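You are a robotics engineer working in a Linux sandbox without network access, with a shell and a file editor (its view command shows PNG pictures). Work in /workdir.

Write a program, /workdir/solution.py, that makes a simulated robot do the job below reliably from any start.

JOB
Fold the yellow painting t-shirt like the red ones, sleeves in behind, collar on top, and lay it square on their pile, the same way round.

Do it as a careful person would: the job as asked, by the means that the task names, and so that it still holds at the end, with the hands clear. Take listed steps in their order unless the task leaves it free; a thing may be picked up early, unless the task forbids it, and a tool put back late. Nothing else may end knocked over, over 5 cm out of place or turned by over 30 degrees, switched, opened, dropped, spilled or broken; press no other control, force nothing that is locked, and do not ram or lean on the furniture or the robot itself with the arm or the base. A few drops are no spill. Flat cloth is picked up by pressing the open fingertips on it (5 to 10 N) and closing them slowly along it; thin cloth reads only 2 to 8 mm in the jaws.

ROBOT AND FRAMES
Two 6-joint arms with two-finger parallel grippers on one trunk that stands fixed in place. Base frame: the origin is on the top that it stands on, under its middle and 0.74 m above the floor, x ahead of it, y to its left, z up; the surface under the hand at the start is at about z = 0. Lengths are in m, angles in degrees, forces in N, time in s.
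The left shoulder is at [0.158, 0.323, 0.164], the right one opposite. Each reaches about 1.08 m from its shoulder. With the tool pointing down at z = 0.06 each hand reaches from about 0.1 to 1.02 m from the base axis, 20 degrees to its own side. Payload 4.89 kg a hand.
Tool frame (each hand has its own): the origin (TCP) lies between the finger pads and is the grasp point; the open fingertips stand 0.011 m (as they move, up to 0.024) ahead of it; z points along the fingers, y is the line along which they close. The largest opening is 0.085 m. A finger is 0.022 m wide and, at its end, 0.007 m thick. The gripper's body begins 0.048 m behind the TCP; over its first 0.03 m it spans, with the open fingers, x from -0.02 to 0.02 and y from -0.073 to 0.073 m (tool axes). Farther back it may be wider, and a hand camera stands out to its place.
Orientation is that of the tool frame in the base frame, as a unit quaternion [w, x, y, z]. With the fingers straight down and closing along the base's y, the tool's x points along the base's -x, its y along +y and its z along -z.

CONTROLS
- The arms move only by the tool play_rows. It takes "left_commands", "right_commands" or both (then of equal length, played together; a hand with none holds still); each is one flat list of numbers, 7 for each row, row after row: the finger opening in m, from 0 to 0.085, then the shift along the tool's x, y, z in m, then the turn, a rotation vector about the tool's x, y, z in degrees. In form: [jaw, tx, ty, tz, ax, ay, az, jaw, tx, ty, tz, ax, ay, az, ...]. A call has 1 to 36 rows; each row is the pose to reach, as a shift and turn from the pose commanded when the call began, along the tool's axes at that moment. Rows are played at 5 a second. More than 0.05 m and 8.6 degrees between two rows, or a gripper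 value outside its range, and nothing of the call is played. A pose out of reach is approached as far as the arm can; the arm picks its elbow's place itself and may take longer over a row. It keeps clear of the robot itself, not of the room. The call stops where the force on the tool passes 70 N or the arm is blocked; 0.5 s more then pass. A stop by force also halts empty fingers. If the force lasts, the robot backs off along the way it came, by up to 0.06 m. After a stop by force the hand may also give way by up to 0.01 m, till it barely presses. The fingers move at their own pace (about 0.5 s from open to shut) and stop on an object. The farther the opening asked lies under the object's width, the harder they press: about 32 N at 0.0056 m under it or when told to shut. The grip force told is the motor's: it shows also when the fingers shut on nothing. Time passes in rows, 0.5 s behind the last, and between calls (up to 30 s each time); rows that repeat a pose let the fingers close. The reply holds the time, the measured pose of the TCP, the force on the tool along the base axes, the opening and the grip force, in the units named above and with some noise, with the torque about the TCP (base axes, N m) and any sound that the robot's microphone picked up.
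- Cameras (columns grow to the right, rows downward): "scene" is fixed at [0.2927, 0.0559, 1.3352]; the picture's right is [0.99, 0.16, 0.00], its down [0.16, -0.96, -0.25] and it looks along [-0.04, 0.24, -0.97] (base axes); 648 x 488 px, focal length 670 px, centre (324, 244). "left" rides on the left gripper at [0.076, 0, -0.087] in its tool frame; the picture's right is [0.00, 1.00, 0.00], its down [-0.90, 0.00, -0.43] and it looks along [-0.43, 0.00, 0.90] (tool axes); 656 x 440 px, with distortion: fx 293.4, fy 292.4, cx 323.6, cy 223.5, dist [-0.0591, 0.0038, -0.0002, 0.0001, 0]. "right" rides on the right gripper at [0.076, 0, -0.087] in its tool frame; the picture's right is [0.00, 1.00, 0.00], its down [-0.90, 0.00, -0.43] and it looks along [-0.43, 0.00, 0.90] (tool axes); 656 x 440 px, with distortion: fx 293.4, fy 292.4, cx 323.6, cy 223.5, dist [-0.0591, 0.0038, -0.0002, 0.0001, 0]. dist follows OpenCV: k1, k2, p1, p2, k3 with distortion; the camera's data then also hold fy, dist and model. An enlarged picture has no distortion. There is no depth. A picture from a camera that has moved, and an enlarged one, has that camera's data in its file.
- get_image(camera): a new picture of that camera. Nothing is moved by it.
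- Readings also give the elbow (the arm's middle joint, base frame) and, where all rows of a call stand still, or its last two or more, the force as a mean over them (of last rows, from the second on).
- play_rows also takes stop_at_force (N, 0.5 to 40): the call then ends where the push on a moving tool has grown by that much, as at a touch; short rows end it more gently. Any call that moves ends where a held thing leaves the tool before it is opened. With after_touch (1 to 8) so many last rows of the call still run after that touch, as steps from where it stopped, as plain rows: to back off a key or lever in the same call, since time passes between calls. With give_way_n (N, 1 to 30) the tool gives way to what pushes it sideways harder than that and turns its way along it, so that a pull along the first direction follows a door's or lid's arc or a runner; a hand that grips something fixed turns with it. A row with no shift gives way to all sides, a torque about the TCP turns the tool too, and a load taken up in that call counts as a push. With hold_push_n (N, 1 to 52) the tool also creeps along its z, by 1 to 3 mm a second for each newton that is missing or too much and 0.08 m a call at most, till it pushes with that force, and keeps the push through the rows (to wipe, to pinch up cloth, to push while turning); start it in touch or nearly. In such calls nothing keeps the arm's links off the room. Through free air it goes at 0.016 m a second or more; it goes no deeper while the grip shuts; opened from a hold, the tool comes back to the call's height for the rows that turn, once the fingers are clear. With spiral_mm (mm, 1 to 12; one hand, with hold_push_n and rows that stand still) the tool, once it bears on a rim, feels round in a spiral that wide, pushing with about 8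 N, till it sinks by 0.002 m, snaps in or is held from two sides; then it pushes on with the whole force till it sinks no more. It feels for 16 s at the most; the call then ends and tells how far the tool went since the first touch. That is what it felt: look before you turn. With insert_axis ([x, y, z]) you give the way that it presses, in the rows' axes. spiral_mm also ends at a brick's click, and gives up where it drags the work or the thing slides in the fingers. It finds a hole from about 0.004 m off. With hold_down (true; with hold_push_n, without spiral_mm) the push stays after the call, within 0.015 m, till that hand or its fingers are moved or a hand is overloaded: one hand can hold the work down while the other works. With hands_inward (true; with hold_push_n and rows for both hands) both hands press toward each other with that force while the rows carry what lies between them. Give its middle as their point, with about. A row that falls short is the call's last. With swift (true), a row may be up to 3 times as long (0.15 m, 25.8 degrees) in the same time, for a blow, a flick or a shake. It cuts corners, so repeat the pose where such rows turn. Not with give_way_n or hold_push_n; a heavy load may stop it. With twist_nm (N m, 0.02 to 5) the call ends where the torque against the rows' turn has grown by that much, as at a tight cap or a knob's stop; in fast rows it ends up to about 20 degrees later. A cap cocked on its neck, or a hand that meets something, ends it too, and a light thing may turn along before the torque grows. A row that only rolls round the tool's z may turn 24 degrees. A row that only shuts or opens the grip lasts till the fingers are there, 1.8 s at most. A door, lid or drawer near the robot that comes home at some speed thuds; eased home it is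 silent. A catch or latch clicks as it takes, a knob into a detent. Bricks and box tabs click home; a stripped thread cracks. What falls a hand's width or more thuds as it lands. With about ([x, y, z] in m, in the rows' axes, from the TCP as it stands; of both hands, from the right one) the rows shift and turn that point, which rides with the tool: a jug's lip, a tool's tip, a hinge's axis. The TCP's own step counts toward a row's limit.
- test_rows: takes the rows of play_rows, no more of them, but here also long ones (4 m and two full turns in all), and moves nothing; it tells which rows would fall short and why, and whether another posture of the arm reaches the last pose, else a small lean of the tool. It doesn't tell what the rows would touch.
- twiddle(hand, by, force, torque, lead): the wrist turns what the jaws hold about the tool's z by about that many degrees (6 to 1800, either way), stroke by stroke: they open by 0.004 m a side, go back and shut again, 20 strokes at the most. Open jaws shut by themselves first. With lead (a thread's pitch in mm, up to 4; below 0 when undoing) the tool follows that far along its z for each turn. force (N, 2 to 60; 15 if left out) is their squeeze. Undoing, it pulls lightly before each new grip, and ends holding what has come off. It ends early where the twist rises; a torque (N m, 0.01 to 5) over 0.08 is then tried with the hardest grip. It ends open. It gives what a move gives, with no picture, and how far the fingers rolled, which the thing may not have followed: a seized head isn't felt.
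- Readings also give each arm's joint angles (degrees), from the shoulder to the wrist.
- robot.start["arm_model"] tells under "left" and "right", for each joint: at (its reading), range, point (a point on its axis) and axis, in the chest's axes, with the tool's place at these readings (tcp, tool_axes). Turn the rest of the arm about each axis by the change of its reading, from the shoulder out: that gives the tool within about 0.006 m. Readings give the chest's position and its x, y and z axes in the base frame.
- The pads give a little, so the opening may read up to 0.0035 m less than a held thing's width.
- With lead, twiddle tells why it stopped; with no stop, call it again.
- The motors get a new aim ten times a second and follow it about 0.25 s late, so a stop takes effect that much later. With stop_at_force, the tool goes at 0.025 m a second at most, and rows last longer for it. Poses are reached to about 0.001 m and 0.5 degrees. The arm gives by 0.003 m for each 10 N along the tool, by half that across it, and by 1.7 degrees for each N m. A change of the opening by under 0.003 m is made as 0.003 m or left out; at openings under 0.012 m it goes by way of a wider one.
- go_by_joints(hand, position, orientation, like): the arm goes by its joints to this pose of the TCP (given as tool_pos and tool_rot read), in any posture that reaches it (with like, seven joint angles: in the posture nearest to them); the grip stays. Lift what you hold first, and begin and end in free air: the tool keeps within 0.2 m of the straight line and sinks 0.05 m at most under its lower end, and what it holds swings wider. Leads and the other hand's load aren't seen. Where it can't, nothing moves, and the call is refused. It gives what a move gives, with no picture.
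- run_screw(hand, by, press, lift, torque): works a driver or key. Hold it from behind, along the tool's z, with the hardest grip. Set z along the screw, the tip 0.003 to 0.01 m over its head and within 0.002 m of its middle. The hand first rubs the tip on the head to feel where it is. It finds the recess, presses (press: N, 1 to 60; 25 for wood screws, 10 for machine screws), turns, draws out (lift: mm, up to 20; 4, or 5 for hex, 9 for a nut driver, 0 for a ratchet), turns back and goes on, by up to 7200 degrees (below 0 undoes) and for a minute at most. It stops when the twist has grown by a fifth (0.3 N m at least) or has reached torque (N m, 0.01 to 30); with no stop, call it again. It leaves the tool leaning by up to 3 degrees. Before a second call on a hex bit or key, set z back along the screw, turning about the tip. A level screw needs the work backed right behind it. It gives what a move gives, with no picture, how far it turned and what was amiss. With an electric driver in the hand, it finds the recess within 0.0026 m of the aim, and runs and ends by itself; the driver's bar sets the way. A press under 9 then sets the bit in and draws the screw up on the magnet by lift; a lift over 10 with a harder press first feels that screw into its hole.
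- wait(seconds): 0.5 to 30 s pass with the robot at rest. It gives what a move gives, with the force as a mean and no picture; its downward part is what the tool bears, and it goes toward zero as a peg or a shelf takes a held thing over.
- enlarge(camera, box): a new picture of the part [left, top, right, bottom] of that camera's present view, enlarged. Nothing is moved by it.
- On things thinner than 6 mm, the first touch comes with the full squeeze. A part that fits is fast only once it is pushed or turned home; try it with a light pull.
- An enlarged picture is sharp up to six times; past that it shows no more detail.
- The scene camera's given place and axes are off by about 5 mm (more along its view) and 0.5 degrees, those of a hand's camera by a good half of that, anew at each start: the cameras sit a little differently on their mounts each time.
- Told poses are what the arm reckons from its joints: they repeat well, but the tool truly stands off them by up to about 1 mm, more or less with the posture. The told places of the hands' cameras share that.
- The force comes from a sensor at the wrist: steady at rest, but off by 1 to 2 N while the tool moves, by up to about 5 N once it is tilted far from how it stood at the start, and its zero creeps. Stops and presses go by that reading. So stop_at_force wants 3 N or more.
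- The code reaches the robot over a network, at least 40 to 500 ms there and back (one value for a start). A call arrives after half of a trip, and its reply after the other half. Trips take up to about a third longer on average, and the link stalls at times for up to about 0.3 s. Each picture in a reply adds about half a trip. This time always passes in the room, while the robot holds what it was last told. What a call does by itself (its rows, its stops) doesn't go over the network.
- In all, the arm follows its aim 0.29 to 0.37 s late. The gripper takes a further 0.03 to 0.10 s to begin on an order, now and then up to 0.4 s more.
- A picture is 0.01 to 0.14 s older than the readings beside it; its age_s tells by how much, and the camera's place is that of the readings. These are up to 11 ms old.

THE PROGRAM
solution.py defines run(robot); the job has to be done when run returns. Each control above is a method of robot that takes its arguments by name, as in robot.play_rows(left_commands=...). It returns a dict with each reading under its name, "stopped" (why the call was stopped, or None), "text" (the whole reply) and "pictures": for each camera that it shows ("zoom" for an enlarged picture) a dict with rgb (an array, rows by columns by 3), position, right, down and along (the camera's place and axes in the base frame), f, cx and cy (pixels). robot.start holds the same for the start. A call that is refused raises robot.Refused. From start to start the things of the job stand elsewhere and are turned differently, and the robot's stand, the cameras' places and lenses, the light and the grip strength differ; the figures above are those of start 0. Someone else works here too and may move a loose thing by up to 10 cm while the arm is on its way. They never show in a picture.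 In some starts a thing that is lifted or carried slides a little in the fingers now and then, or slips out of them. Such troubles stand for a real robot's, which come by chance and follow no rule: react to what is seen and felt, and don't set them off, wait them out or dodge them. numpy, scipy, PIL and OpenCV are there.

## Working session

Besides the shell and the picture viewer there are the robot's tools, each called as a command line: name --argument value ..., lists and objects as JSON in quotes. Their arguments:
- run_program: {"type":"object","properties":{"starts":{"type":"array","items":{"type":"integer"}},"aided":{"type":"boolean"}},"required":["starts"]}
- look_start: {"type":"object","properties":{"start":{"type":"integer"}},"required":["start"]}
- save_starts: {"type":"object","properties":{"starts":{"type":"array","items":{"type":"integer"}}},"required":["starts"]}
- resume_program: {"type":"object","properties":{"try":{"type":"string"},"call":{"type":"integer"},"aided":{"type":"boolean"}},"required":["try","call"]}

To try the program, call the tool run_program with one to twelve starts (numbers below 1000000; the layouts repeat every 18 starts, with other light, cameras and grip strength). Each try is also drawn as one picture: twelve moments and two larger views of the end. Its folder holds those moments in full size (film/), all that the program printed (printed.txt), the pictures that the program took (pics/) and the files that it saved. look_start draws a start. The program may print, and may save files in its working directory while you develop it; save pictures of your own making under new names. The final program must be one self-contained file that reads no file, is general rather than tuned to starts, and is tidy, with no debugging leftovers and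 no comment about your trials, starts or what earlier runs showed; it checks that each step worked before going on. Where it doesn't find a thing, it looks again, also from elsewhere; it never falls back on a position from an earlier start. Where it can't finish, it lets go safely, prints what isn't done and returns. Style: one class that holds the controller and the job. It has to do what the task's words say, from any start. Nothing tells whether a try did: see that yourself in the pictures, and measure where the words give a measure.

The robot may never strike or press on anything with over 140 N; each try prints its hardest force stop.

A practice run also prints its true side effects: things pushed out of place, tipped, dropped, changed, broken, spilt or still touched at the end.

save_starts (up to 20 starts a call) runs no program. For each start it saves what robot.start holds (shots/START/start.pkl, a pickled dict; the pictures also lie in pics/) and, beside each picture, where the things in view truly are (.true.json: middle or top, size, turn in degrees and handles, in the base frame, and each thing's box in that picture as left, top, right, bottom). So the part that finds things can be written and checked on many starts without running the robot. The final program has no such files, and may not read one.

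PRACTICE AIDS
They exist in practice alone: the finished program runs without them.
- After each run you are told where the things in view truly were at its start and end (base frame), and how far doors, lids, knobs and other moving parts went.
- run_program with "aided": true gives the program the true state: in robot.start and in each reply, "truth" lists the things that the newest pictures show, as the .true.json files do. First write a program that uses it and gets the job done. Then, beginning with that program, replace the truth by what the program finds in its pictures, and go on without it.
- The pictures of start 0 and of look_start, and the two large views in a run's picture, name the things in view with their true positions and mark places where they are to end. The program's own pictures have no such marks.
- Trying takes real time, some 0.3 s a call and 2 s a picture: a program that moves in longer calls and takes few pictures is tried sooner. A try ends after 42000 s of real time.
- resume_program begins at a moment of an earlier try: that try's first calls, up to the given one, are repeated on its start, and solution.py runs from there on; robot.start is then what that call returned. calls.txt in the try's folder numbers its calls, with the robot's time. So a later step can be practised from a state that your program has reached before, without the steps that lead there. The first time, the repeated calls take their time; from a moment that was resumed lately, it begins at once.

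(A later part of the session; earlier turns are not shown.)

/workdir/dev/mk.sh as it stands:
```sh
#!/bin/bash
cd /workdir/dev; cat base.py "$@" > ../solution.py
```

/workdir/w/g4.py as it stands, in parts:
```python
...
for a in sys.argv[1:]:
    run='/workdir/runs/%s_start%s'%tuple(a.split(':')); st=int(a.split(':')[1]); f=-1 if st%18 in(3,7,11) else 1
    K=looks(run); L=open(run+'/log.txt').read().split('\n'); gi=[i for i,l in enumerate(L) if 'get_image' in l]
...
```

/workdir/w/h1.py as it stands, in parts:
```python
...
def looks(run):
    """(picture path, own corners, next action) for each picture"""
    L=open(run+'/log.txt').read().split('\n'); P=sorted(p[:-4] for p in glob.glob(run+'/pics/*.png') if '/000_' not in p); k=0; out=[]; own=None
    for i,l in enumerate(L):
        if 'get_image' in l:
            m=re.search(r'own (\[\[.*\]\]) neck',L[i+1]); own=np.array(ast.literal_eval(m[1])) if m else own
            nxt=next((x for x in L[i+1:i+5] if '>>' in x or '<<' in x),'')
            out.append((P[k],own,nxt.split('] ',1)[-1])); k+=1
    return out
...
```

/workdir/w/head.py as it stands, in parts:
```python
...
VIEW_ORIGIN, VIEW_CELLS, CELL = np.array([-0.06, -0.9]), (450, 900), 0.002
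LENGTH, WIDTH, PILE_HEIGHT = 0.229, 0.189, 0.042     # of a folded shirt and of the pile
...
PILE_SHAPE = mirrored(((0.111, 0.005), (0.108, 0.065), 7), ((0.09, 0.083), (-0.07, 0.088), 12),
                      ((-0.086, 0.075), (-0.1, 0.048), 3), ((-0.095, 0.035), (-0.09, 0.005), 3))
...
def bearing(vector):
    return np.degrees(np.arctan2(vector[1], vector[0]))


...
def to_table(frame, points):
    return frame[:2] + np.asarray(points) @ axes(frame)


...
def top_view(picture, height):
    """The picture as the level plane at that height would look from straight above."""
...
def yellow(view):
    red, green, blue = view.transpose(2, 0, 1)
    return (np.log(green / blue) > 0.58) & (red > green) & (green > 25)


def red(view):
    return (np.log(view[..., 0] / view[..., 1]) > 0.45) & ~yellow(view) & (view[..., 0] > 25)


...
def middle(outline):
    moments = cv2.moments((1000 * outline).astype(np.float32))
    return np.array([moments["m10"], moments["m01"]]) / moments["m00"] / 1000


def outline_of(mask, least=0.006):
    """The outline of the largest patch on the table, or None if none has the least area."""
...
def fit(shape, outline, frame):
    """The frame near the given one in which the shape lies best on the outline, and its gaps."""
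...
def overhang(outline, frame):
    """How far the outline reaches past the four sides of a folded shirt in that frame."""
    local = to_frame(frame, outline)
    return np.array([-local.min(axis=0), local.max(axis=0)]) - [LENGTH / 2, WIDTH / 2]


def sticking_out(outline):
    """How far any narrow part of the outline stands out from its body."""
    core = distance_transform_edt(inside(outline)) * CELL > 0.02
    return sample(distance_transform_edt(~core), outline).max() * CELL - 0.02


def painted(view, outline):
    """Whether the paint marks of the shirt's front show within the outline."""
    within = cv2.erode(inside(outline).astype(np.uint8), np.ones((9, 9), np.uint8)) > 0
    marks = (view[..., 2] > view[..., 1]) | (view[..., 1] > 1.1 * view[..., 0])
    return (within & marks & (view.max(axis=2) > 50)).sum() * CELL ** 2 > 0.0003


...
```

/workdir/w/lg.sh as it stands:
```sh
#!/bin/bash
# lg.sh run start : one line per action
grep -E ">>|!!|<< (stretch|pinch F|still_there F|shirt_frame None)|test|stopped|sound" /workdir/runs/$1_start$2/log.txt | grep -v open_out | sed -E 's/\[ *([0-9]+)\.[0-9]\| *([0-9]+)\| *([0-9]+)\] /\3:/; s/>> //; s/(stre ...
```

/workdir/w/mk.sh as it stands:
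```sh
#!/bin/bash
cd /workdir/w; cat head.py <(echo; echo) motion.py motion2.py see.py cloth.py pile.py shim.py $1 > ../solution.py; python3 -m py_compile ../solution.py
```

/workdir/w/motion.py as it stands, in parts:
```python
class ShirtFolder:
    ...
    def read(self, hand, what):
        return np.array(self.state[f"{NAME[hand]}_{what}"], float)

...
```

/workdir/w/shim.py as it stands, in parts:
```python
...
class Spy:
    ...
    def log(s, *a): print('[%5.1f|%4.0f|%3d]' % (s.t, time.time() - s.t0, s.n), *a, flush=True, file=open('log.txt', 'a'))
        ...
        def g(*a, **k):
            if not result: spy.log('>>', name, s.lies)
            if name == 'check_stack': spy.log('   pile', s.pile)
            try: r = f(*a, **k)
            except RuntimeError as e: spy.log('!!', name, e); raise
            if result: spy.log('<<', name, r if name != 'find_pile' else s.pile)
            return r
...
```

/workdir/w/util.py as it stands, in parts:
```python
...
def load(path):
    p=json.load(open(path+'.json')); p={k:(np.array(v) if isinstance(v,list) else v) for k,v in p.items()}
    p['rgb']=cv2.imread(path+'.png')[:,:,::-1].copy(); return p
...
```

run_program --starts '[1]' --aided true

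```text
start 1: the program crashed; ended at 10 s after 7 calls; force stops 0; side effects: none; picture: runs/024_start1/film.png
truly, at the start (base frame, m): painting t-shirt middle [0.223, 0.215, 0.026], its own corners (two of the hem, then the upper outer ends) [[0.209, 0.227, 0.001], [0.222, 0.161, 0.001], [0.231, 0.12, 0.005], [0.185, 0.306, 0.001]], the middle of its top edge [0.186, 0.106, 0.001], 24% lying open; folded red t-shirt middle [0.325, 0.494, 0.031], turned 61.0 degrees; folded red t-shirt middle [0.316, 0.491, 0.01], turned 58.0 degrees; teal box left front ear middle [0.42, 0.672, 0.002], turned to -0.0 degrees (shut 90.0, open 0.0); teal box left side middle [0.332, 0.672, 0.002], turned to 0.0 degrees (shut 90.0, open 0.0)
truly, at the end (base frame, m): painting t-shirt middle [0.223, 0.215, 0.026], its own corners (two of the hem, then the upper outer ends) [[0.209, 0.227, 0.001], [0.222, 0.161, 0.001], [0.231, 0.12, 0.005], [0.185, 0.306, 0.001]], the middle of its top edge [0.186, 0.106, 0.001], 24% lying open; folded red t-shirt middle [0.325, 0.494, 0.031], turned 61.0 degrees; folded red t-shirt middle [0.316, 0.491, 0.01], turned 58.0 degrees
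truly, parts that move: teal box left front ear turns from 90 (shut) to 0 (open) degrees: -0 at the start, -0 to -0 on the way, -0 at the end; teal box left side turns from 90 (shut) to 0 (open) degrees: 0 at the start, 0 to 0 on the way, 0 at the end
at [[ 0.392  0.     0.459  0.    11.5    0.     0.085]
 [ 0.42  -0.42   0.2   70.     0.     0.     0.085]]
-179 True 0.12903230164421436
-185 True 0.12903230164421436
-200 False -1.0
Traceback (most recent call last):
  File "solution.py", line 1171, in run
    s.play([{LEFT:pose((0.3,0.2),0.15,-200,(10,5),0.04)}]); print(s.readings(s.at),s.state['left_joint angles'])
    ~~~~~~^^^^^^^^^^^^^^^^^^^^^^^^^^^^^^^^^^^^^^^^^^^^^^^^
  File "solution.py", line 463, in play
    raise RuntimeError(f"an arm did not get where it should ({stopped or 'it fell short'})")
RuntimeError: an arm did not get where it should (it fell short)
```

```bash
cd /workdir/w && ./mk.sh x5.py && tail -9 ../solution.py
```

```text
    for n in 'pile_moved still_there pinch stretch shirt_frame find_pile'.split(): wrap(n)
    return spy, s
class Stop(Exception): pass
def run(robot):
    spy,s=spied(robot)
    def stop(): raise Stop
    s.put_down=stop
    try: s.do_job()
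    except Stop: print('stopped at first mishap')
```

run_program --starts '[108,109,110,112,114,116]' --aided true

```text
start 108: the program ran to its end; ended at 178 s after 96 calls; force stops 0; side effects: none; picture: runs/025_start108/film.png
truly, at the start (base frame, m): painting t-shirt middle [0.231, 0.147, 0.026], its own corners (two of the hem, then the upper outer ends) [[0.212, 0.146, 0.001], [0.266, 0.107, 0.001], [0.301, 0.082, 0.005], [0.141, 0.188, 0.001]], the middle of its top edge [0.277, 0.042, 0.001], 24% lying open; teal box left front ear middle [0.47, 0.622, 0.002], turned to -0.0 degrees (shut 90.0, open 0.0); folded red t-shirt middle [0.31, 0.433, 0.031], turned 85.0 degrees; teal box left side middle [0.382, 0.622, 0.002], turned to 0.0 degrees (shut 90.0, open 0.0); folded red t-shirt middle [0.3, 0.435, 0.01], turned 83.0 degrees; teal box left back ear middle [0.297, 0.622, 0.002], turned to 0.0 degrees (shut 90.0, open 0.0); teal box front wall middle [0.468, 0.745, 0.002], turned to -0.0 degrees (shut 90.0, open 0.0); teal box wall top middle [0.493, 0.745, 0.002], turned to -0.0 degrees (shut 90.0, open 0.0); teal box inner wall middle [0.517, 0.745, 0.002], turned to 0.0 degrees (shut 90.0, open 0.0); teal box middle [0.382, 0.745, 0.002], turned 90.0 degrees; teal box left lid wing middle [0.213, 0.632, 0.002], turned to 0.0 degrees (shut 90.0, open 0.0); teal box back wall middle [0.296, 0.745, 0.002], turned to -0.0 degrees (shut 90.0, open 0.0)
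truly, at the end (base frame, m): painting t-shirt middle [0.326, 0.029, 0.009], its own corners (two of the hem, then the upper outer ends) [[0.117, -0.023, 0.011], [0.142, 0.01, 0.006], [0.426, 0.06, 0.007], [0.423, 0.078, 0.035]], the middle of its top edge [0.526, 0.045, 0.002], 52% lying open
truly, parts that move: teal box left front ear turns from 90 (shut) to 0 (open) degrees: -0 at the start, -0 to -0 on the way, -0 at the end; teal box left side turns from 90 (shut) to 0 (open) degrees: 0 at the start, 0 to 0 on the way, 0 at the end; teal box left back ear turns from 90 (shut) to 0 (open) degrees: 0 at the start, 0 to 0 on the way, 0 at the end; teal box front wall turns from 90 (shut) to 0 (open) degrees: -0 at the start, -0 to -0 on the way, -0 at the end; teal box wall top turns from 90 (shut) to 0 (open) degrees: -0 at the start, -0 to -0 on the way, -0 at the end; teal box inner wall turns from 90 (shut) to 0 (open) degrees: 0 at the start, 0 to 0 on the way, 0 at the end; teal box left lid wing turns from 90 (shut) to 0 (open) degrees: 0 at the start, 0 to 0 on the way, 0 at the end; teal box back wall turns from 90 (shut) to 0 (open) degrees: -0 at the start, -0 to -0 on the way, -0 at the end
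Starting over: the arms find no way to fold the hem up.
stopped at first mishap

start 109: the program ran to its end; ended at 208 s after 115 calls; force stops 0; side effects: none; picture: runs/025_start109/film.png
truly, at the start (base frame, m): painting t-shirt middle [0.223, 0.215, 0.026], its own corners (two of the hem, then the upper outer ends) [[0.209, 0.227, 0.001], [0.222, 0.161, 0.001], [0.231, 0.12, 0.005], [0.185, 0.306, 0.001]], the middle of its top edge [0.186, 0.106, 0.001], 24% lying open; folded red t-shirt middle [0.325, 0.494, 0.031], turned 61.0 degrees; folded red t-shirt middle [0.316, 0.491, 0.01], turned 58.0 degrees; teal box left front ear middle [0.42, 0.672, 0.002], turned to -0.0 degrees (shut 90.0, open 0.0); teal box left side middle [0.332, 0.672, 0.002], turned to 0.0 degrees (shut 90.0, open 0.0); teal box left back ear middle [0.247, 0.672, 0.002], turned to 0.0 degrees (shut 90.0, open 0.0)
truly, at the end (base frame, m): painting t-shirt middle [0.324, 0.488, 0.056], its own corners (two of the hem, then the upper outer ends) [[0.244, 0.495, 0.055], [0.333, 0.558, 0.06], [0.266, 0.527, 0.055], [0.285, 0.522, 0.051]], the middle of its top edge [0.208, 0.546, 0.034], 31% lying open; folded red t-shirt middle [0.325, 0.494, 0.031], turned 61.0 degrees; folded red t-shirt middle [0.316, 0.491, 0.01], turned 58.0 degrees; teal box left front ear middle [0.42, 0.672, 0.002], turned to -0.0 degrees (shut 90.0, open 0.0); teal box left side middle [0.332, 0.672, 0.002], turned to 0.0 degrees (shut 90.0, open 0.0); teal box left back ear middle [0.247, 0.672, 0.002], turned to 0.0 degrees (shut 90.0, open 0.0); teal box left lid wing middle [0.163, 0.682, 0.002], turned to 0.0 degrees (shut 90.0, open 0.0); teal box front wall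 middle [0.418, 0.795, 0.002], turned to -0.0 degrees (shut 90.0, open 0.0); teal box middle [0.332, 0.795, 0.002], turned 90.0 degrees; teal box wall top middle [0.443, 0.795, 0.002], turned to -0.0 degrees (shut 90.0, open 0.0); teal box inner wall middle [0.467, 0.795, 0.002], turned to 0.0 degrees (shut 90.0, open 0.0); teal box back wall middle [0.246, 0.795, 0.002], turned to -0.0 degrees (shut 90.0, open 0.0)
truly, parts that move: teal box left front ear turns from 90 (shut) to 0 (open) degrees: -0 at the start, -0 to -0 on the way, -0 at the end; teal box left side turns from 90 (shut) to 0 (open) degrees: 0 at the start, 0 to 0 on the way, 0 at the end; teal box left back ear turns from 90 (shut) to 0 (open) degrees: 0 at the start, 0 to 0 on the way, 0 at the end; teal box left lid wing turns from 90 (shut) to 0 (open) degrees: 0 at the start, 0 to 0 on the way, 0 at the end; teal box front wall turns from 90 (shut) to 0 (open) degrees: -0 at the start, -0 to -0 on the way, -0 at the end; teal box wall top turns from 90 (shut) to 0 (open) degrees: -0 at the start, -0 to -0 on the way, -0 at the end; teal box inner wall turns from 90 (shut) to 0 (open) degrees: 0 at the start, 0 to 0 on the way, 0 at the end; teal box back wall turns from 90 (shut) to 0 (open) degrees: -0 at the start, -0 to -0 on the way, -0 at the end
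Starting over: the shirt does not lie square on the pile.
stopped at first mishap

start 110: the program ran to its end; ended at 221 s after 118 calls; force stops 0; side effects: none; picture: runs/025_start110/film.png
truly, at the start (base frame, m): painting t-shirt middle [0.33, 0.189, 0.026], its own corners (two of the hem, then the upper outer ends) [[0.316, 0.202, 0.001], [0.325, 0.135, 0.001], [0.33, 0.094, 0.005], [0.298, 0.282, 0.001]], the middle of its top edge [0.285, 0.083, 0.001], 24% lying open; folded red t-shirt middle [0.321, 0.476, 0.031], turned 113.0 degrees; folded red t-shirt middle [0.314, 0.469, 0.01], turned 111.0 degrees; teal box left side middle [0.382, 0.672, 0.002], turned to 0.0 degrees (shut 90.0, open 0.0); teal box left back ear middle [0.297, 0.672, 0.002], turned to 0.0 degrees (shut 90.0, open 0.0); teal box left front ear middle [0.47, 0.672, 0.002], turned to -0.0 degrees (shut 90.0, open 0.0); teal box left lid wing middle [0.213, 0.682, 0.002], turned to 0.0 degrees (shut 90.0, open 0.0); teal box middle [0.382, 0.795, 0.002], turned 90.0 degrees; teal box front wall middle [0.468, 0.795, 0.002], turned to -0.0 degrees (shut 90.0, open 0.0); teal box back wall middle [0.296, 0.795, 0.002], turned to -0.0 degrees (shut 90.0, open 0.0)
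truly, at the end (base frame, m): painting t-shirt middle [0.334, 0.493, 0.054], its own corners (two of the hem, then the upper outer ends) [[0.284, 0.437, 0.044], [0.238, 0.521, 0.05], [0.235, 0.528, 0.051], [0.289, 0.485, 0.058]], the middle of its top edge [0.224, 0.432, 0.043], 32% lying open; folded red t-shirt middle [0.321, 0.476, 0.031], turned 113.0 degrees; folded red t-shirt middle [0.314, 0.469, 0.01], turned 111.0 degrees; teal box left side middle [0.382, 0.672, 0.002], turned to 0.0 degrees (shut 90.0, open 0.0); teal box left back ear middle [0.297, 0.672, 0.002], turned to 0.0 degrees (shut 90.0, open 0.0); teal box left front ear middle [0.47, 0.672, 0.002], turned to -0.0 degrees (shut 90.0, open 0.0); teal box left lid wing middle [0.213, 0.682, 0.002], turned to 0.0 degrees (shut 90.0, open 0.0); teal box middle [0.382, 0.795, 0.002], turned 90.0 degrees; teal box back wall middle [0.296, 0.795, 0.002], turned to -0.0 degrees (shut 90.0, open 0.0)
truly, parts that move: teal box left side turns from 90 (shut) to 0 (open) degrees: 0 at the start, 0 to 0 on the way, 0 at the end; teal box left back ear turns from 90 (shut) to 0 (open) degrees: 0 at the start, 0 to 0 on the way, 0 at the end; teal box left front ear turns from 90 (shut) to 0 (open) degrees: -0 at the start, -0 to -0 on the way, -0 at the end; teal box left lid wing turns from 90 (shut) to 0 (open) degrees: 0 at the start, 0 to 0 on the way, 0 at the end; teal box front wall turns from 90 (shut) to 0 (open) degrees: -0 at the start, -0 to -0 on the way, -0 at the end; teal box back wall turns from 90 (shut) to 0 (open) degrees: -0 at the start, -0 to -0 on the way, -0 at the end; teal box lid turns from 90 (shut) to 0 (open) degrees: -0 at the start, -0 to -0 on the way, -0 at the end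; teal box lid flap turns from 90 (shut) to 0 (open) degrees: 0 at the start, 0 to 0 on the way, 0 at the end
Starting over: the shirt does not lie square on the pile.
stopped at first mishap

start 112: the program ran to its end; ended at 198 s after 116 calls; force stops 0; side effects: none; picture: runs/025_start112/film.png
truly, at the start (base frame, m): painting t-shirt middle [0.312, 0.205, 0.026], its own corners (two of the hem, then the upper outer ends) [[0.295, 0.214, 0.001], [0.321, 0.152, 0.001], [0.339, 0.114, 0.005], [0.256, 0.286, 0.001]], the middle of its top edge [0.298, 0.091, 0.001], 24% lying open; folded red t-shirt middle [0.428, 0.465, 0.031], turned 93.0 degrees; teal box left front ear middle [0.47, 0.672, 0.002], turned to -0.0 degrees (shut 90.0, open 0.0); folded red t-shirt middle [0.417, 0.459, 0.01], turned 90.0 degrees; teal box left side middle [0.382, 0.672, 0.002], turned to 0.0 degrees (shut 90.0, open 0.0); teal box inner wall middle [0.517, 0.795, 0.002], turned to 0.0 degrees (shut 90.0, open 0.0); teal box wall top middle [0.493, 0.795, 0.002], turned to -0.0 degrees (shut 90.0, open 0.0); teal box front wall middle [0.468, 0.795, 0.002], turned to -0.0 degrees (shut 90.0, open 0.0); teal box left back ear middle [0.297, 0.672, 0.002], turned to 0.0 degrees (shut 90.0, open 0.0); teal box middle [0.382, 0.795, 0.002], turned 90.0 degrees; teal box back wall middle [0.296, 0.795, 0.002], turned to -0.0 degrees (shut 90.0, open 0.0); teal box left lid wing middle [0.213, 0.682, 0.002], turned to 0.0 degrees (shut 90.0, open 0.0); teal box right front ear middle [0.47, 0.918, 0.002], turned to -0.0 degrees (shut 90.0, open 0.0)
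truly, at the end (base frame, m): painting t-shirt middle [0.398, 0.028, 0.015], its own corners (two of the hem, then the upper outer ends) [[0.502, 0.0, 0.014], [0.445, 0.066, 0.02], [0.456, 0.111, 0.005], [0.41, 0.035, 0.019]], the middle of its top edge [0.527, 0.028, 0.002], 31% lying open
truly, parts that move: teal box left front ear turns from 90 (shut) to 0 (open) degrees: -0 at the start, -0 to -0 on the way, -0 at the end; teal box left side turns from 90 (shut) to 0 (open) degrees: 0 at the start, 0 to 0 on the way, 0 at the end; teal box inner wall turns from 90 (shut) to 0 (open) degrees: 0 at the start, 0 to 0 on the way, 0 at the end; teal box wall top turns from 90 (shut) to 0 (open) degrees: -0 at the start, -0 to -0 on the way, -0 at the end; teal box front wall turns from 90 (shut) to 0 (open) degrees: -0 at the start, -0 to -0 on the way, -0 at the end; teal box left back ear turns from 90 (shut) to 0 (open) degrees: 0 at the start, 0 to 0 on the way, 0 at the end; teal box back wall turns from 90 (shut) to 0 (open) degrees: -0 at the start, -0 to -0 on the way, -0 at the end; teal box left lid wing turns from 90 (shut) to 0 (open) degrees: 0 at the start, 0 to 0 on the way, 0 at the end
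Starting over: the shirt is not folded neatly.
stopped at first mishap

start 114: the program ran to its end; ended at 259 s after 141 calls; force stops 0; side effects: none; picture: runs/025_start114/film.png
truly, at the start (base frame, m): painting t-shirt middle [0.236, 0.192, 0.026], its own corners (two of the hem, then the upper outer ends) [[0.219, 0.2, 0.001], [0.249, 0.141, 0.001], [0.269, 0.103, 0.005], [0.174, 0.27, 0.001]], the middle of its top edge [0.229, 0.078, 0.001], 24% lying open; teal box left front ear middle [0.47, 0.672, 0.002], turned to -0.0 degrees (shut 90.0, open 0.0); teal box left side middle [0.382, 0.672, 0.002], turned to 0.0 degrees (shut 90.0, open 0.0); teal box front wall middle [0.468, 0.795, 0.002], turned to -0.0 degrees (shut 90.0, open 0.0); teal box wall top middle [0.493, 0.795, 0.002], turned to -0.0 degrees (shut 90.0, open 0.0); teal box inner wall middle [0.517, 0.795, 0.002], turned to 0.0 degrees (shut 90.0, open 0.0); teal box middle [0.382, 0.795, 0.002], turned 90.0 degrees; folded red t-shirt middle [0.297, 0.518, 0.031], turned 111.0 degrees; teal box left back ear middle [0.297, 0.672, 0.002], turned to 0.0 degrees (shut 90.0, open 0.0); folded red t-shirt middle [0.289, 0.51, 0.01], turned 109.0 degrees; teal box back wall middle [0.296, 0.795, 0.002], turned to -0.0 degrees (shut 90.0, open 0.0); teal box right front ear middle [0.47, 0.918, 0.002], turned to -0.0 degrees (shut 90.0, open 0.0); teal box right side middle [0.382, 0.918, 0.002], turned to 0.0 degrees (shut 90.0, open 0.0); teal box right back ear middle [0.297, 0.918, 0.002], turned to 0.0 degrees (shut 90.0, open 0.0)
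truly, at the end (base frame, m): painting t-shirt middle [0.331, 0.496, 0.054], its own corners (two of the hem, then the upper outer ends) [[0.319, 0.374, 0.046], [0.238, 0.565, 0.002], [0.274, 0.453, 0.047], [0.273, 0.479, 0.05]], the middle of its top edge [0.206, 0.449, 0.031], 33% lying open; folded red t-shirt middle [0.325, 0.483, 0.031], turned 114.0 degrees; folded red t-shirt middle [0.318, 0.479, 0.01], turned 113.0 degrees; teal box left side middle [0.382, 0.672, 0.002], turned to 0.0 degrees (shut 90.0, open 0.0); teal box left back ear middle [0.297, 0.672, 0.002], turned to 0.0 degrees (shut 90.0, open 0.0); teal box left front ear middle [0.47, 0.672, 0.002], turned to -0.0 degrees (shut 90.0, open 0.0); teal box left lid wing middle [0.213, 0.682, 0.002], turned to 0.0 degrees (shut 90.0, open 0.0); teal box middle [0.382, 0.795, 0.002], turned 90.0 degrees; teal box back wall middle [0.296, 0.795, 0.002], turned to -0.0 degrees (shut 90.0, open 0.0); teal box front wall middle [0.468, 0.795, 0.002], turned to -0.0 degrees (shut 90.0, open 0.0); teal box wall top middle [0.493, 0.795, 0.002], turned to -0.0 degrees (shut 90.0, open 0.0)
truly, parts that move: teal box left front ear turns from 90 (shut) to 0 (open) degrees: -0 at the start, -0 to -0 on the way, -0 at the end; teal box left side turns from 90 (shut) to 0 (open) degrees: 0 at the start, 0 to 0 on the way, 0 at the end; teal box front wall turns from 90 (shut) to 0 (open) degrees: -0 at the start, -0 to -0 on the way, -0 at the end; teal box wall top turns from 90 (shut) to 0 (open) degrees: -0 at the start, -0 to -0 on the way, -0 at the end; teal box inner wall turns from 90 (shut) to 0 (open) degrees: 0 at the start, 0 to 0 on the way, 0 at the end; teal box left back ear turns from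 90 (shut) to 0 (open) degrees: 0 at the start, 0 to 0 on the way, 0 at the end; teal box back wall turns from 90 (shut) to 0 (open) degrees: -0 at the start, -0 to -0 on the way, -0 at the end; teal box right front ear turns from 90 (shut) to 0 (open) degrees: -0 at the start, -0 to -0 on the way, -0 at the end
Starting over: the shirt does not lie square on the pile.
stopped at first mishap

start 116: the program ran to its end; ended at 65 s after 32 calls; force stops 0; side effects: none; picture: runs/025_start116/film.png
truly, at the start (base frame, m): painting t-shirt middle [0.301, 0.173, 0.026], its own corners (two of the hem, then the upper outer ends) [[0.283, 0.178, 0.001], [0.32, 0.123, 0.001], [0.344, 0.088, 0.005], [0.231, 0.242, 0.001]], the middle of its top edge [0.308, 0.058, 0.001], 24% lying open; folded red t-shirt middle [0.392, 0.479, 0.031], turned 92.0 degrees; folded red t-shirt middle [0.382, 0.474, 0.01], turned 89.0 degrees; teal box left front ear middle [0.47, 0.672, 0.002], turned to -0.0 degrees (shut 90.0, open 0.0); teal box left side middle [0.382, 0.672, 0.002], turned to 0.0 degrees (shut 90.0, open 0.0); teal box left back ear middle [0.297, 0.672, 0.002], turned to 0.0 degrees (shut 90.0, open 0.0); teal box front wall middle [0.468, 0.795, 0.002], turned to -0.0 degrees (shut 90.0, open 0.0); teal box wall top middle [0.493, 0.795, 0.002], turned to -0.0 degrees (shut 90.0, open 0.0); teal box inner wall middle [0.517, 0.795, 0.002], turned to 0.0 degrees (shut 90.0, open 0.0); teal box middle [0.382, 0.795, 0.002], turned 90.0 degrees; teal box left lid wing middle [0.213, 0.682, 0.002], turned to 0.0 degrees (shut 90.0, open 0.0); teal box back wall middle [0.296, 0.795, 0.002], turned to -0.0 degrees (shut 90.0, open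 0.0)
truly, at the end (base frame, m): painting t-shirt middle [0.305, -0.012, 0.008], its own corners (two of the hem, then the upper outer ends) [[0.404, 0.007, 0.001], [0.188, 0.225, 0.008], [0.498, 0.108, 0.011], [0.216, -0.186, 0.016]], the middle of its top edge [0.411, -0.132, 0.002], 58% lying open
truly, parts that move: teal box left front ear turns from 90 (shut) to 0 (open) degrees: -0 at the start, -0 to -0 on the way, -0 at the end; teal box left side turns from 90 (shut) to 0 (open) degrees: 0 at the start, 0 to 0 on the way, 0 at the end; teal box left back ear turns from 90 (shut) to 0 (open) degrees: 0 at the start, 0 to 0 on the way, 0 at the end; teal box front wall turns from 90 (shut) to 0 (open) degrees: -0 at the start, -0 to -0 on the way, -0 at the end; teal box wall top turns from 90 (shut) to 0 (open) degrees: -0 at the start, -0 to -0 on the way, -0 at the end; teal box inner wall turns from 90 (shut) to 0 (open) degrees: 0 at the start, 0 to 0 on the way, 0 at the end; teal box left lid wing turns from 90 (shut) to 0 (open) degrees: 0 at the start, 0 to 0 on the way, 0 at the end; teal box back wall turns from 90 (shut) to 0 (open) degrees: -0 at the start, -0 to -0 on the way, -0 at the end
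Starting over: the arms find no way to spread the shirt.
stopped at first mishap
```

```bash
cd /workdir/w && for s in 108 109 110 112 114 116; do echo "== $s"; ./lg.sh 025 $s 110 | cut -c1-900; done; python3 h3.py 025:108 025:109 025:110 025:112 025:114 | cut -c1-250
```

```text
== 108
7:trail;18:spread;29:stretch 0.432;34:spread;35:test right hand would fall short: row 5 (row 5: the arm would meet the robot's body; short by 0.003 m and 1;36:test right hand would fall short: row 7 (row 7: the arm would meet the robot's body; short by 0.003 m and 1;46:stretch 0.413;51:lay_by_hem;60:stretch 0.275;65:fold_side;76:fold_side;87:fold_up;91:test left hand would fall short: row 4 (row 4: the arm would meet the robot's body; short by 0.036 m and 0.;92:test left hand would fall short: row 6 (row 6: the arm would meet the robot's body; short by 0.036 m and 0.;93:test left hand would fall short: row 4 (row 4: the arm would meet the robot's body; short by 0.034 m and 0.;94:test left hand would fall short: row 6 (row 6: the arm would meet the robot's body; short by 0.034 m and 0.;95:test left hand would fall short: row 4 (row 4: the arm would meet the robot's body; short by 0.029 m 
[177.5|1999| 96] !
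== 109
7:trail;19:spread;29:stretch 0.413;34:spread;43:stretch 0.393;48:lay_by_hem;57:stretch 0.284;62:fold_side;73:fold_side;84:fold_up;95:stack;95:fetch_pile;112:check_stack;115:!! check_stack the shirt does not lie square on the pile;
[207.8|2261|115] !
== 110
7:trail;18:spread;28:stretch 0.413;33:spread;43:stretch 0.413;48:lay_by_hem;57:stretch 0.275;62:fold_side;73:fold_side;84:fold_up;98:stack;98:fetch_pile;115:check_stack;118:!! check_stack the shirt does not lie square on the pile;
[220.6|2407|118] !
== 112
7:trail;21:spread;32:stretch 0.432;37:spread;38:test right hand would fall short: row 6 (row 6: the arm would meet the robot's body; short by 0.006 m and 1;39:test right hand would fall short: row 8 (row 8: the arm would meet the robot's body; short by 0.006 m and 1;40:test right hand would fall short: row 6 (row 6: the arm would meet the robot's body; short by 0.006 m and 2;41:test right hand would fall short: row 10 (row 10: the arm would meet the robot's body; short by 0.006 m and;42:test right hand would fall short: row 4 (row 4: the arm would meet the robot's body; short by 0.006 m and 1;43:test right hand would fall short: row 6 (row 6: the arm would meet the robot's body; short by 0.006 m and 1;44:test right hand would fall short: row 6 (row 6: the arm would meet the robot's body; short by 0.006 m and 2;45:test right hand would fall short: row 8 (row 8: the arm would meet the robo
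[197.8|2190|116] !
== 114
13:trail;24:spread;34:stretch 0.413;39:spread;49:stretch 0.413;54:lay_by_hem;63:stretch 0.272;68:fold_side;72:test right hand would fall short: row 7, 8 (row 7: the arm would meet the other arm; short by 0.079 m and 1;73:test right hand would fall short: row 7, 8 (row 7: the arm would meet the other arm; short by 0.074 m and 1;74:test right hand would fall short: row 7, 8 (row 7: the arm would meet the other arm; short by 0.079 m and 7;75:test right hand would fall short: row 7, 8 (row 7: the arm would meet the other arm; short by 0.074 m and 8;84:fold_side;98:fold_up;109:rows 4 l[0.126 0.101 0.031] F[-0.1, 0.1, 6.1] w0.0408 r[ 0.117 -0.008  0.03 ] F[-1.7, -0.2, 3.8] w0.04 sto;112:stack;112:fetch_pile;115:slide;120:stack;120:fetch_pile;138:check_stack;141:!! check_stack the shirt does not lie square on the pile;
[259.0|2491|141] !
== 116
7:trail;18:spread;27:stretch 0.393;32:lay_by_hem;32:!! lay_by_hem the arms find no way to spread the shirt;
[ 64.3| 795| 32] !
025:108 fold_side x -0.007 0.428 hem [0.156, -0.156] mid [0.156, -0.157] .3 [0.195, -0.214] .36 [0.157, -0.178] [[0.028, 0.135], [0.307, 0.182], [0.022, 0.047], [0.308, 0.006]]
025:108 fold_side x -0.012 0.426 hem [0.083, -0.148] mid [0.093, -0.153] .3 [0.097, -0.214] .36 [0.102, -0.174] [[0.311, -0.199], [0.026, -0.135], [0.306, 0.022], [0.023, -0.054]]
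025:108 fold_up x -0.015 0.425 hem [0.078, -0.089] mid [0.095, -0.087] .3 [0.104, -0.08] .36 [0.112, -0.074] []
025:109 fold_side x -0.0 0.419 hem [0.145, -0.158] mid [0.153, -0.148] .3 [0.225, -0.198] .36 [0.146, -0.173] [[0.019, 0.134], [0.312, 0.207], [0.023, 0.038], [0.323, -0.001]]
025:109 fold_side x -0.002 0.419 hem [0.092, -0.152] mid [0.111, -0.145] .3 [0.113, -0.198] .36 [0.107, -0.165] [[0.312, -0.184], [0.027, -0.137], [0.304, 0.033], [0.023, -0.033]]
025:109 fold_up x -0.013 0.415 hem [0.087, -0.081] mid [0.112, -0.075] .3 [0.12, -0.072] .36 [0.118, -0.071] [[0.006, 0.057], [0.005, -0.059], [0.365, 0.08], [0.38, -0.036]]
025:110 fold_side x -0.003 0.426 hem [0.154, -0.154] mid [0.154, -0.156] .3 [0.193, -0.211] .36 [0.152, -0.178] [[0.023, 0.136], [0.306, 0.181], [0.024, 0.042], [0.309, 0.008]]
025:110 fold_side x -0.009 0.422 hem [0.092, -0.148] mid [0.1, -0.152] .3 [0.099, -0.211] .36 [0.104, -0.178] [[0.315, -0.195], [0.026, -0.134], [0.309, 0.025], [0.024, -0.048]]
025:110 fold_up x -0.008 0.42 hem [0.084, -0.094] mid [0.098, -0.09] .3 [0.105, -0.085] .36 [0.108, -0.082] []
025:110 fold_up x -0.008 0.42 hem [0.084, -0.092] mid [0.098, -0.088] .3 [0.105, -0.083] .36 [0.108, -0.082] [[0.007, 0.058], [0.007, -0.068], [0.384, 0.077], [0.394, -0.052]]
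025:112 fold_side x 0.011 0.421 hem [0.162, -0.16] mid [0.153, -0.153] .3 [0.17, -0.216] .36 [0.18, -0.154] [[0.037, 0.148], [0.332, 0.161], [0.034, 0.027], [0.334, 0.025]]
025:112 fold_side x 0.002 0.418 hem [0.082, -0.154] mid [0.099, -0.15] .3 [0.099, -0.216] .36 [0.098, -0.146] [[0.298, -0.198], [0.03, -0.14], [0.29, 0.03], [0.023, -0.048]]
025:112 fold_up x 0.003 0.418 hem [0.084, -0.09] mid [0.115, -0.088] .3 [0.122, -0.084] .36 [0.128, -0.08] []
025:112 fold_up x 0.003 0.418 hem [0.084, -0.09] mid [0.115, -0.089] .3 [0.122, -0.084] .36 [0.128, -0.08] [[0.031, 0.058], [0.017, -0.07], [0.349, 0.084], [0.382, -0.043]]
025:114 fold_side x 0.008 0.42 hem [0.158, -0.162] mid [0.167, -0.153] .3 [0.253, -0.217] .36 [0.16, -0.178] [[0.025, 0.13], [0.302, 0.234], [0.022, 0.051], [0.318, -0.017]]
025:114 fold_side x 0.006 0.416 hem [0.094, -0.152] mid [0.105, -0.145] .3 [0.109, -0.221] .36 [0.11, -0.17] []
025:114 fold_side x 0.006 0.416 hem [0.096, -0.152] mid [0.105, -0.145] .3 [0.109, -0.219] .36 [0.11, -0.17] [[0.309, -0.201], [0.034, -0.138], [0.297, 0.05], [0.028, -0.037]]
025:114 fold_up x 0.002 0.412 hem [0.104, -0.042] mid [0.105, -0.075] .3 [0.105, -0.077] .36 [0.104, -0.074] []
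```

View /tmp/m.png

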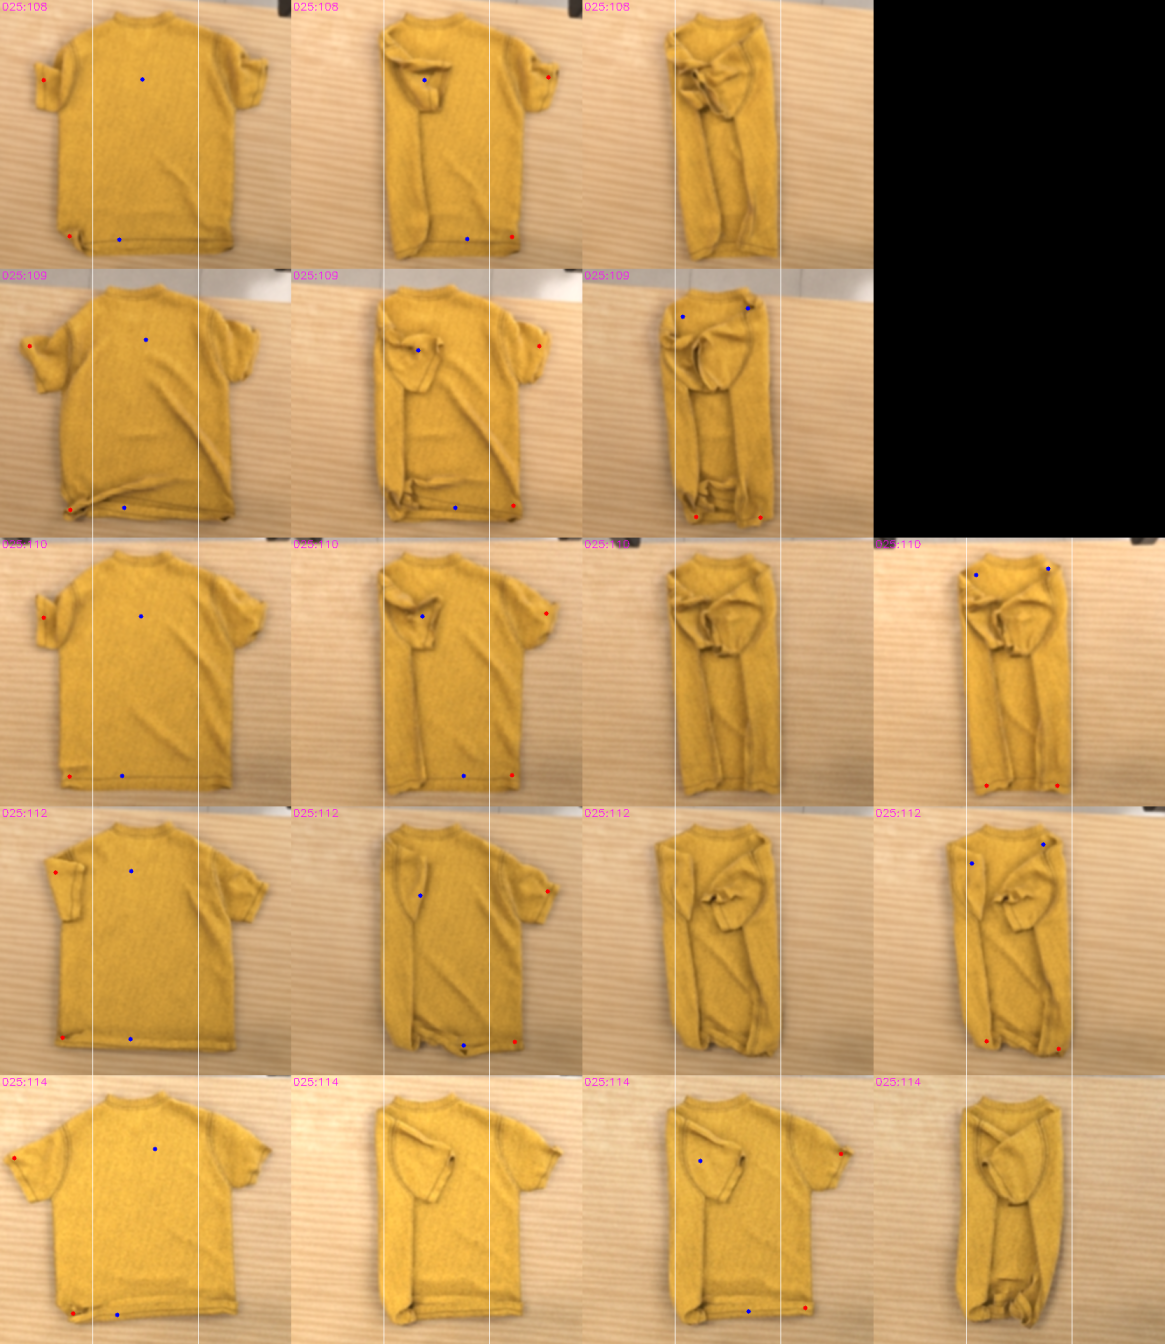

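```bash
cd /workdir/w && cat > g5.py <<'EOF'
# packet on the table and on the pile
from h1 import *
def box(v,fr):
    a,b=np.meshgrid(np.arange(0.16,-0.16,-0.0008),np.arange(0.16,-0.16,-0.0008),indexing='ij'); P=(to_table(fr,np.dstack([a,b]))-VIEW_ORIGIN)/CELL
    im=np.clip(cv2.remap(v,P[...,1].astype(np.float32),P[...,0].astype(np.float32),cv2.INTER_CUBIC),0,255).astype(np.uint8)[:,:,::-1].copy()
    cv2.rectangle(im,(200-118,200-143),(200+118,200+143),(255,255,255),1); return im
rows=[]
for a in sys.argv[1:]:
    run='/workdir/runs/%s_start%s'%tuple(a.split(':')); st=int(a.split(':')[1]); f=-1 if st%18 in(3,7,11) else 1
    K=looks(run); L=open(run+'/log.txt').read().split('\n'); gi=[i for i,l in enumerate(L) if 'get_image' in l]; ims=[]
    acts=[next((l for l in L[i::-1] if '>>' in l),'>> x').split('>> ')[1].split()[0] for i in gi]
    pk=[k for k,i in enumerate(gi) if acts[k]=='fetch_pile' and 'find_pile' not in K[k][2] and 'still_there' not in K[k][2] and 'pile_moved' not in K[k][2]]
    fp=[k for k,i in enumerate(gi) if acts[k]=='fetch_pile' and 'find_pile' in K[k][2]]
    ck=[k for k,i in enumerate(gi) if acts[k]=='check_stack']
    if pk:
        v=top_view(load(K[pk[-1]][0]),0.012); o=outline_of(yellow(v)); fr,g=fit(PILE_SHAPE,o,np.array([*middle(o),bearing(-f*X)]))
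        print(a,'table',overhang(o,fr).round(3).tolist(),'gaps %.4f out %.3f'%(g.mean(),sticking_out(o))); ims.append(box(v,fr))
    if ck:
        pile=np.array(list(map(float,re.findall(r' pile \[(.*)\]','\n'.join(L))[-1].split())))
        ims.append(box(top_view(load(K[fp[-1]][0]),0.034),pile))
        v=top_view(load(K[ck[-1]][0]),PILE_HEIGHT+0.012); o=outline_of(yellow(v)); ims.append(box(v,pile))
        print(a,'pile',pile,overhang(o,pile).round(3).tolist(),'with red',overhang(outline_of(yellow(v)|red(v)),pile).round(3).tolist(),painted(v,o),'out %.3f'%sticking_out(o))
    if ims: cv2.putText(ims[0],a,(2,14),0,0.5,(255,0,255),1); rows+=ims+[0*ims[0]]*(3-len(ims))
C=6 if len(rows)>9 else 3
while len(rows)%C: rows.append(0*rows[0])
im=np.vstack([np.hstack(rows[i:i+C]) for i in range(0,len(rows),C)]); s=min(1,1900/im.shape[1]); cv2.imwrite('/tmp/m.png',cv2.resize(im,None,fx=s,fy=s,interpolation=cv2.INTER_AREA))
EOF
python3 g5.py 025:109 025:110 025:112 025:114 022:3 022:11
```

```text
025:109 pile [  0.321   0.498 330.938] [[0.017, 0.017], [-0.005, 0.007]] with red [[0.017, 0.017], [-0.005, 0.007]] True out 0.030
025:110 pile [ 0.318  0.474 23.596] [[-0.004, -0.006], [0.015, 0.034]] with red [[-0.004, -0.006], [0.015, 0.034]] True out 0.033
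025:112 table [[0.007, 0.029], [-0.0, -0.003]] gaps 0.0120 out 0.006
025:114 pile [ 0.319  0.483 25.033] [[0.011, 0.004], [0.013, 0.021]] with red [[0.011, 0.004], [0.013, 0.021]] True out 0.004Traceback (most recent call last):
  File "/workdir/w/g5.py", line 19, in <module>
    pile=np.array(list(map(float,re.findall(r' pile \[(.*)\]','\n'.join(L))[-1].split())))
                                 ~~~~~~~~~~~~~~~~~~~~~~~~~~~~~~~~~~~~~~~~~~^^^^
IndexError: list index out of range
```

View /tmp/m.png

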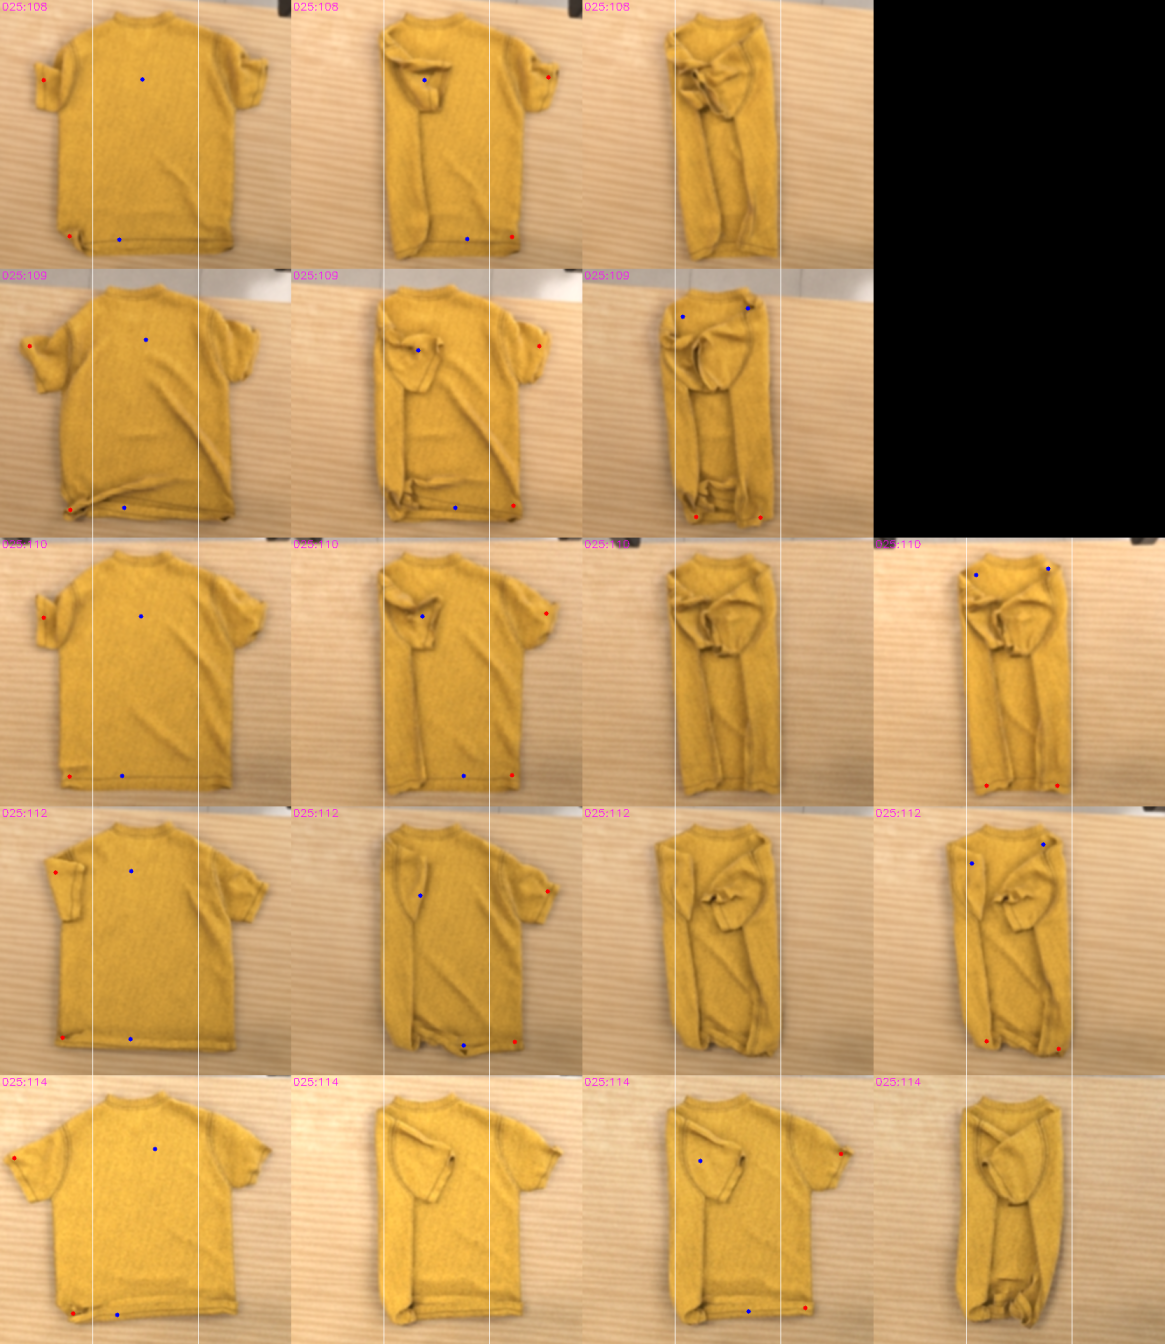

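```bash
cd /workdir/w && sed -n '/>> stack/,$p' ../runs/025_start110/log.txt | cut -c1-210 | head -50; python3 - <<'EOF'
s=open('g5.py').read()
s=s.replace("pk=[k for k,i in enumerate(gi) if acts[k]=='fetch_pile' and 'find_pile' not in K[k][2] and 'still_there' not in K[k][2] and 'pile_moved' not in K[k][2]]","sti=[k for k in range(len(gi)) if acts[k]=='fetch_pile' and 'still_there' in K[k][2] and 'still_there' in L[gi[k]+1]+L[gi[k]+2]]; pk=[sti[-1]-1] if sti else [len(gi)-1] if acts[-1]=='fetch_pile' else []")
open('g5.py','w').write(s)
EOF
python3 g5.py 025:109 025:110 025:112 025:114
```

```text
[188.3|2078| 98] >> stack by the hem
[188.3|2078| 98] >> fetch_pile by the hem
[192.1|2082|100] rows 15 l[0.374 0.474 0.305] F[0.2, -0.2, -0.2] w0.0853 r[ 0.42  -0.42   0.224] F[0.2, 0.7, -0.1] w0.0296  
[192.1|2083|101] get_image left
[192.1|2083|101]     own [[0.513, -0.026, 0.006], [0.502, 0.038, 0.012], [0.462, 0.034, 0.013], [0.435, 0.032, 0.018]] neck [0.531, 0.005, 0.002] open 0.28 top 0.044
[192.1|2083|101] << find_pile [ 0.318  0.474 23.596]
[195.5|2085|103] rows 12 l[0.483 0.008 0.304] F[-0.2, 0.4, -0.1] w0.0853  
[195.5|2086|104] get_image left
[199.2|2089|106] rows 14 l[0.327 0.066 0.104] F[0.2, 0.4, 0.4] w0.0472 r[ 0.328 -0.071  0.104] F[1.4, 0.0, 0.4] w0.0467  
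[199.2|2090|107] get_image left
[199.2|2090|107] << still_there True
[200.2|2093|108] rows 1 l[0.326 0.067 0.064] F[0.3, 0.3, 0.6] w0.0472 r[ 0.328 -0.072  0.065] F[0.6, 0.3, 0.1] w0.0467  
[202.6|2132|109] rows 4 l[0.328 0.066 0.027] F[1.5, 1.6, 10.2] w0.048 r[ 0.33  -0.072  0.028] F[2.2, -1.4, 12.2] w0.0476  
[204.7|2187|110] rows 7 l[0.335 0.066 0.031] F[-3.8, 0.3, 14.3] w0.0076 r[ 0.337 -0.07   0.031] F[-2.0, 1.0, 15.3] w0.0068  
[204.7|2187|110] << pinch True
[209.8|2281|111] rows 22 l[0.2   0.49  0.296] F[0.3, -2.1, -0.2] w0.0064 r[0.257 0.358 0.292] F[0.3, 1.1, -0.6] w0.006  
[209.8|2283|112] get_image left
[209.8|2283|112]     own [[0.221, 0.422, 0.121], [0.202, 0.499, 0.108], [0.192, 0.493, 0.119], [0.204, 0.462, 0.171]] neck [0.198, 0.429, 0.077] open 0.11 top 0.302
[209.8|2286|113] get_image right
[209.8|2286|113]     own [[0.221, 0.422, 0.121], [0.2, 0.498, 0.108], [0.19, 0.493, 0.119], [0.204, 0.462, 0.171]] neck [0.197, 0.428, 0.077] open 0.11 top 0.302
[209.8|2286|113] << pile_moved False
[213.7|2366|114] rows 15 l[0.368 0.569 0.083] F[-0.6, -1.0, 2.3] w0.0064 r[0.426 0.438 0.082] F[-0.3, 0.0, 3.0] w0.006  
[215.6|2401|115] rows 6 l[0.414 0.589 0.132] F[0.2, 0.0, -0.1] w0.0304 r[0.472 0.458 0.13 ] F[0.7, 0.6, -0.3] w0.03  
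[215.6|2401|115] >> check_stack by the hem
[215.6|2401|115]    pile [ 0.318  0.474 23.596]
[220.6|2406|117] rows 21 l[0.375 0.474 0.305] F[-0.4, 0.3, -0.4] w0.0853 r[ 0.42  -0.42   0.224] F[1.2, 0.3, 0.2] w0.03  
[220.6|2406|118] get_image left
[220.6|2406|118]     own [[0.284, 0.437, 0.044], [0.238, 0.521, 0.05], [0.235, 0.528, 0.051], [0.289, 0.485, 0.058]] neck [0.224, 0.432, 0.043] open 0.32 top 0.075
[220.6|2407|118] !! check_stack the shirt does not lie square on the pile
025:109 table [[-0.004, 0.012], [0.003, -0.003]] gaps 0.0065 out 0.006
025:109 pile [  0.321   0.498 330.938] [[0.017, 0.017], [-0.005, 0.007]] with red [[0.017, 0.017], [-0.005, 0.007]] True out 0.030
025:110 table [[-0.006, -0.0], [0.0, 0.005]] gaps 0.0050 out 0.005
025:110 pile [ 0.318  0.474 23.596] [[-0.004, -0.006], [0.015, 0.034]] with red [[-0.004, -0.006], [0.015, 0.034]] True out 0.033
025:112 table [[0.007, 0.029], [-0.0, -0.003]] gaps 0.0120 out 0.006
025:114 table [[0.013, 0.006], [0.002, -0.003]] gaps 0.0080 out 0.006
025:114 pile [ 0.319  0.483 25.033] [[0.011, 0.004], [0.013, 0.021]] with red [[0.011, 0.004], [0.013, 0.021]] True out 0.004
```

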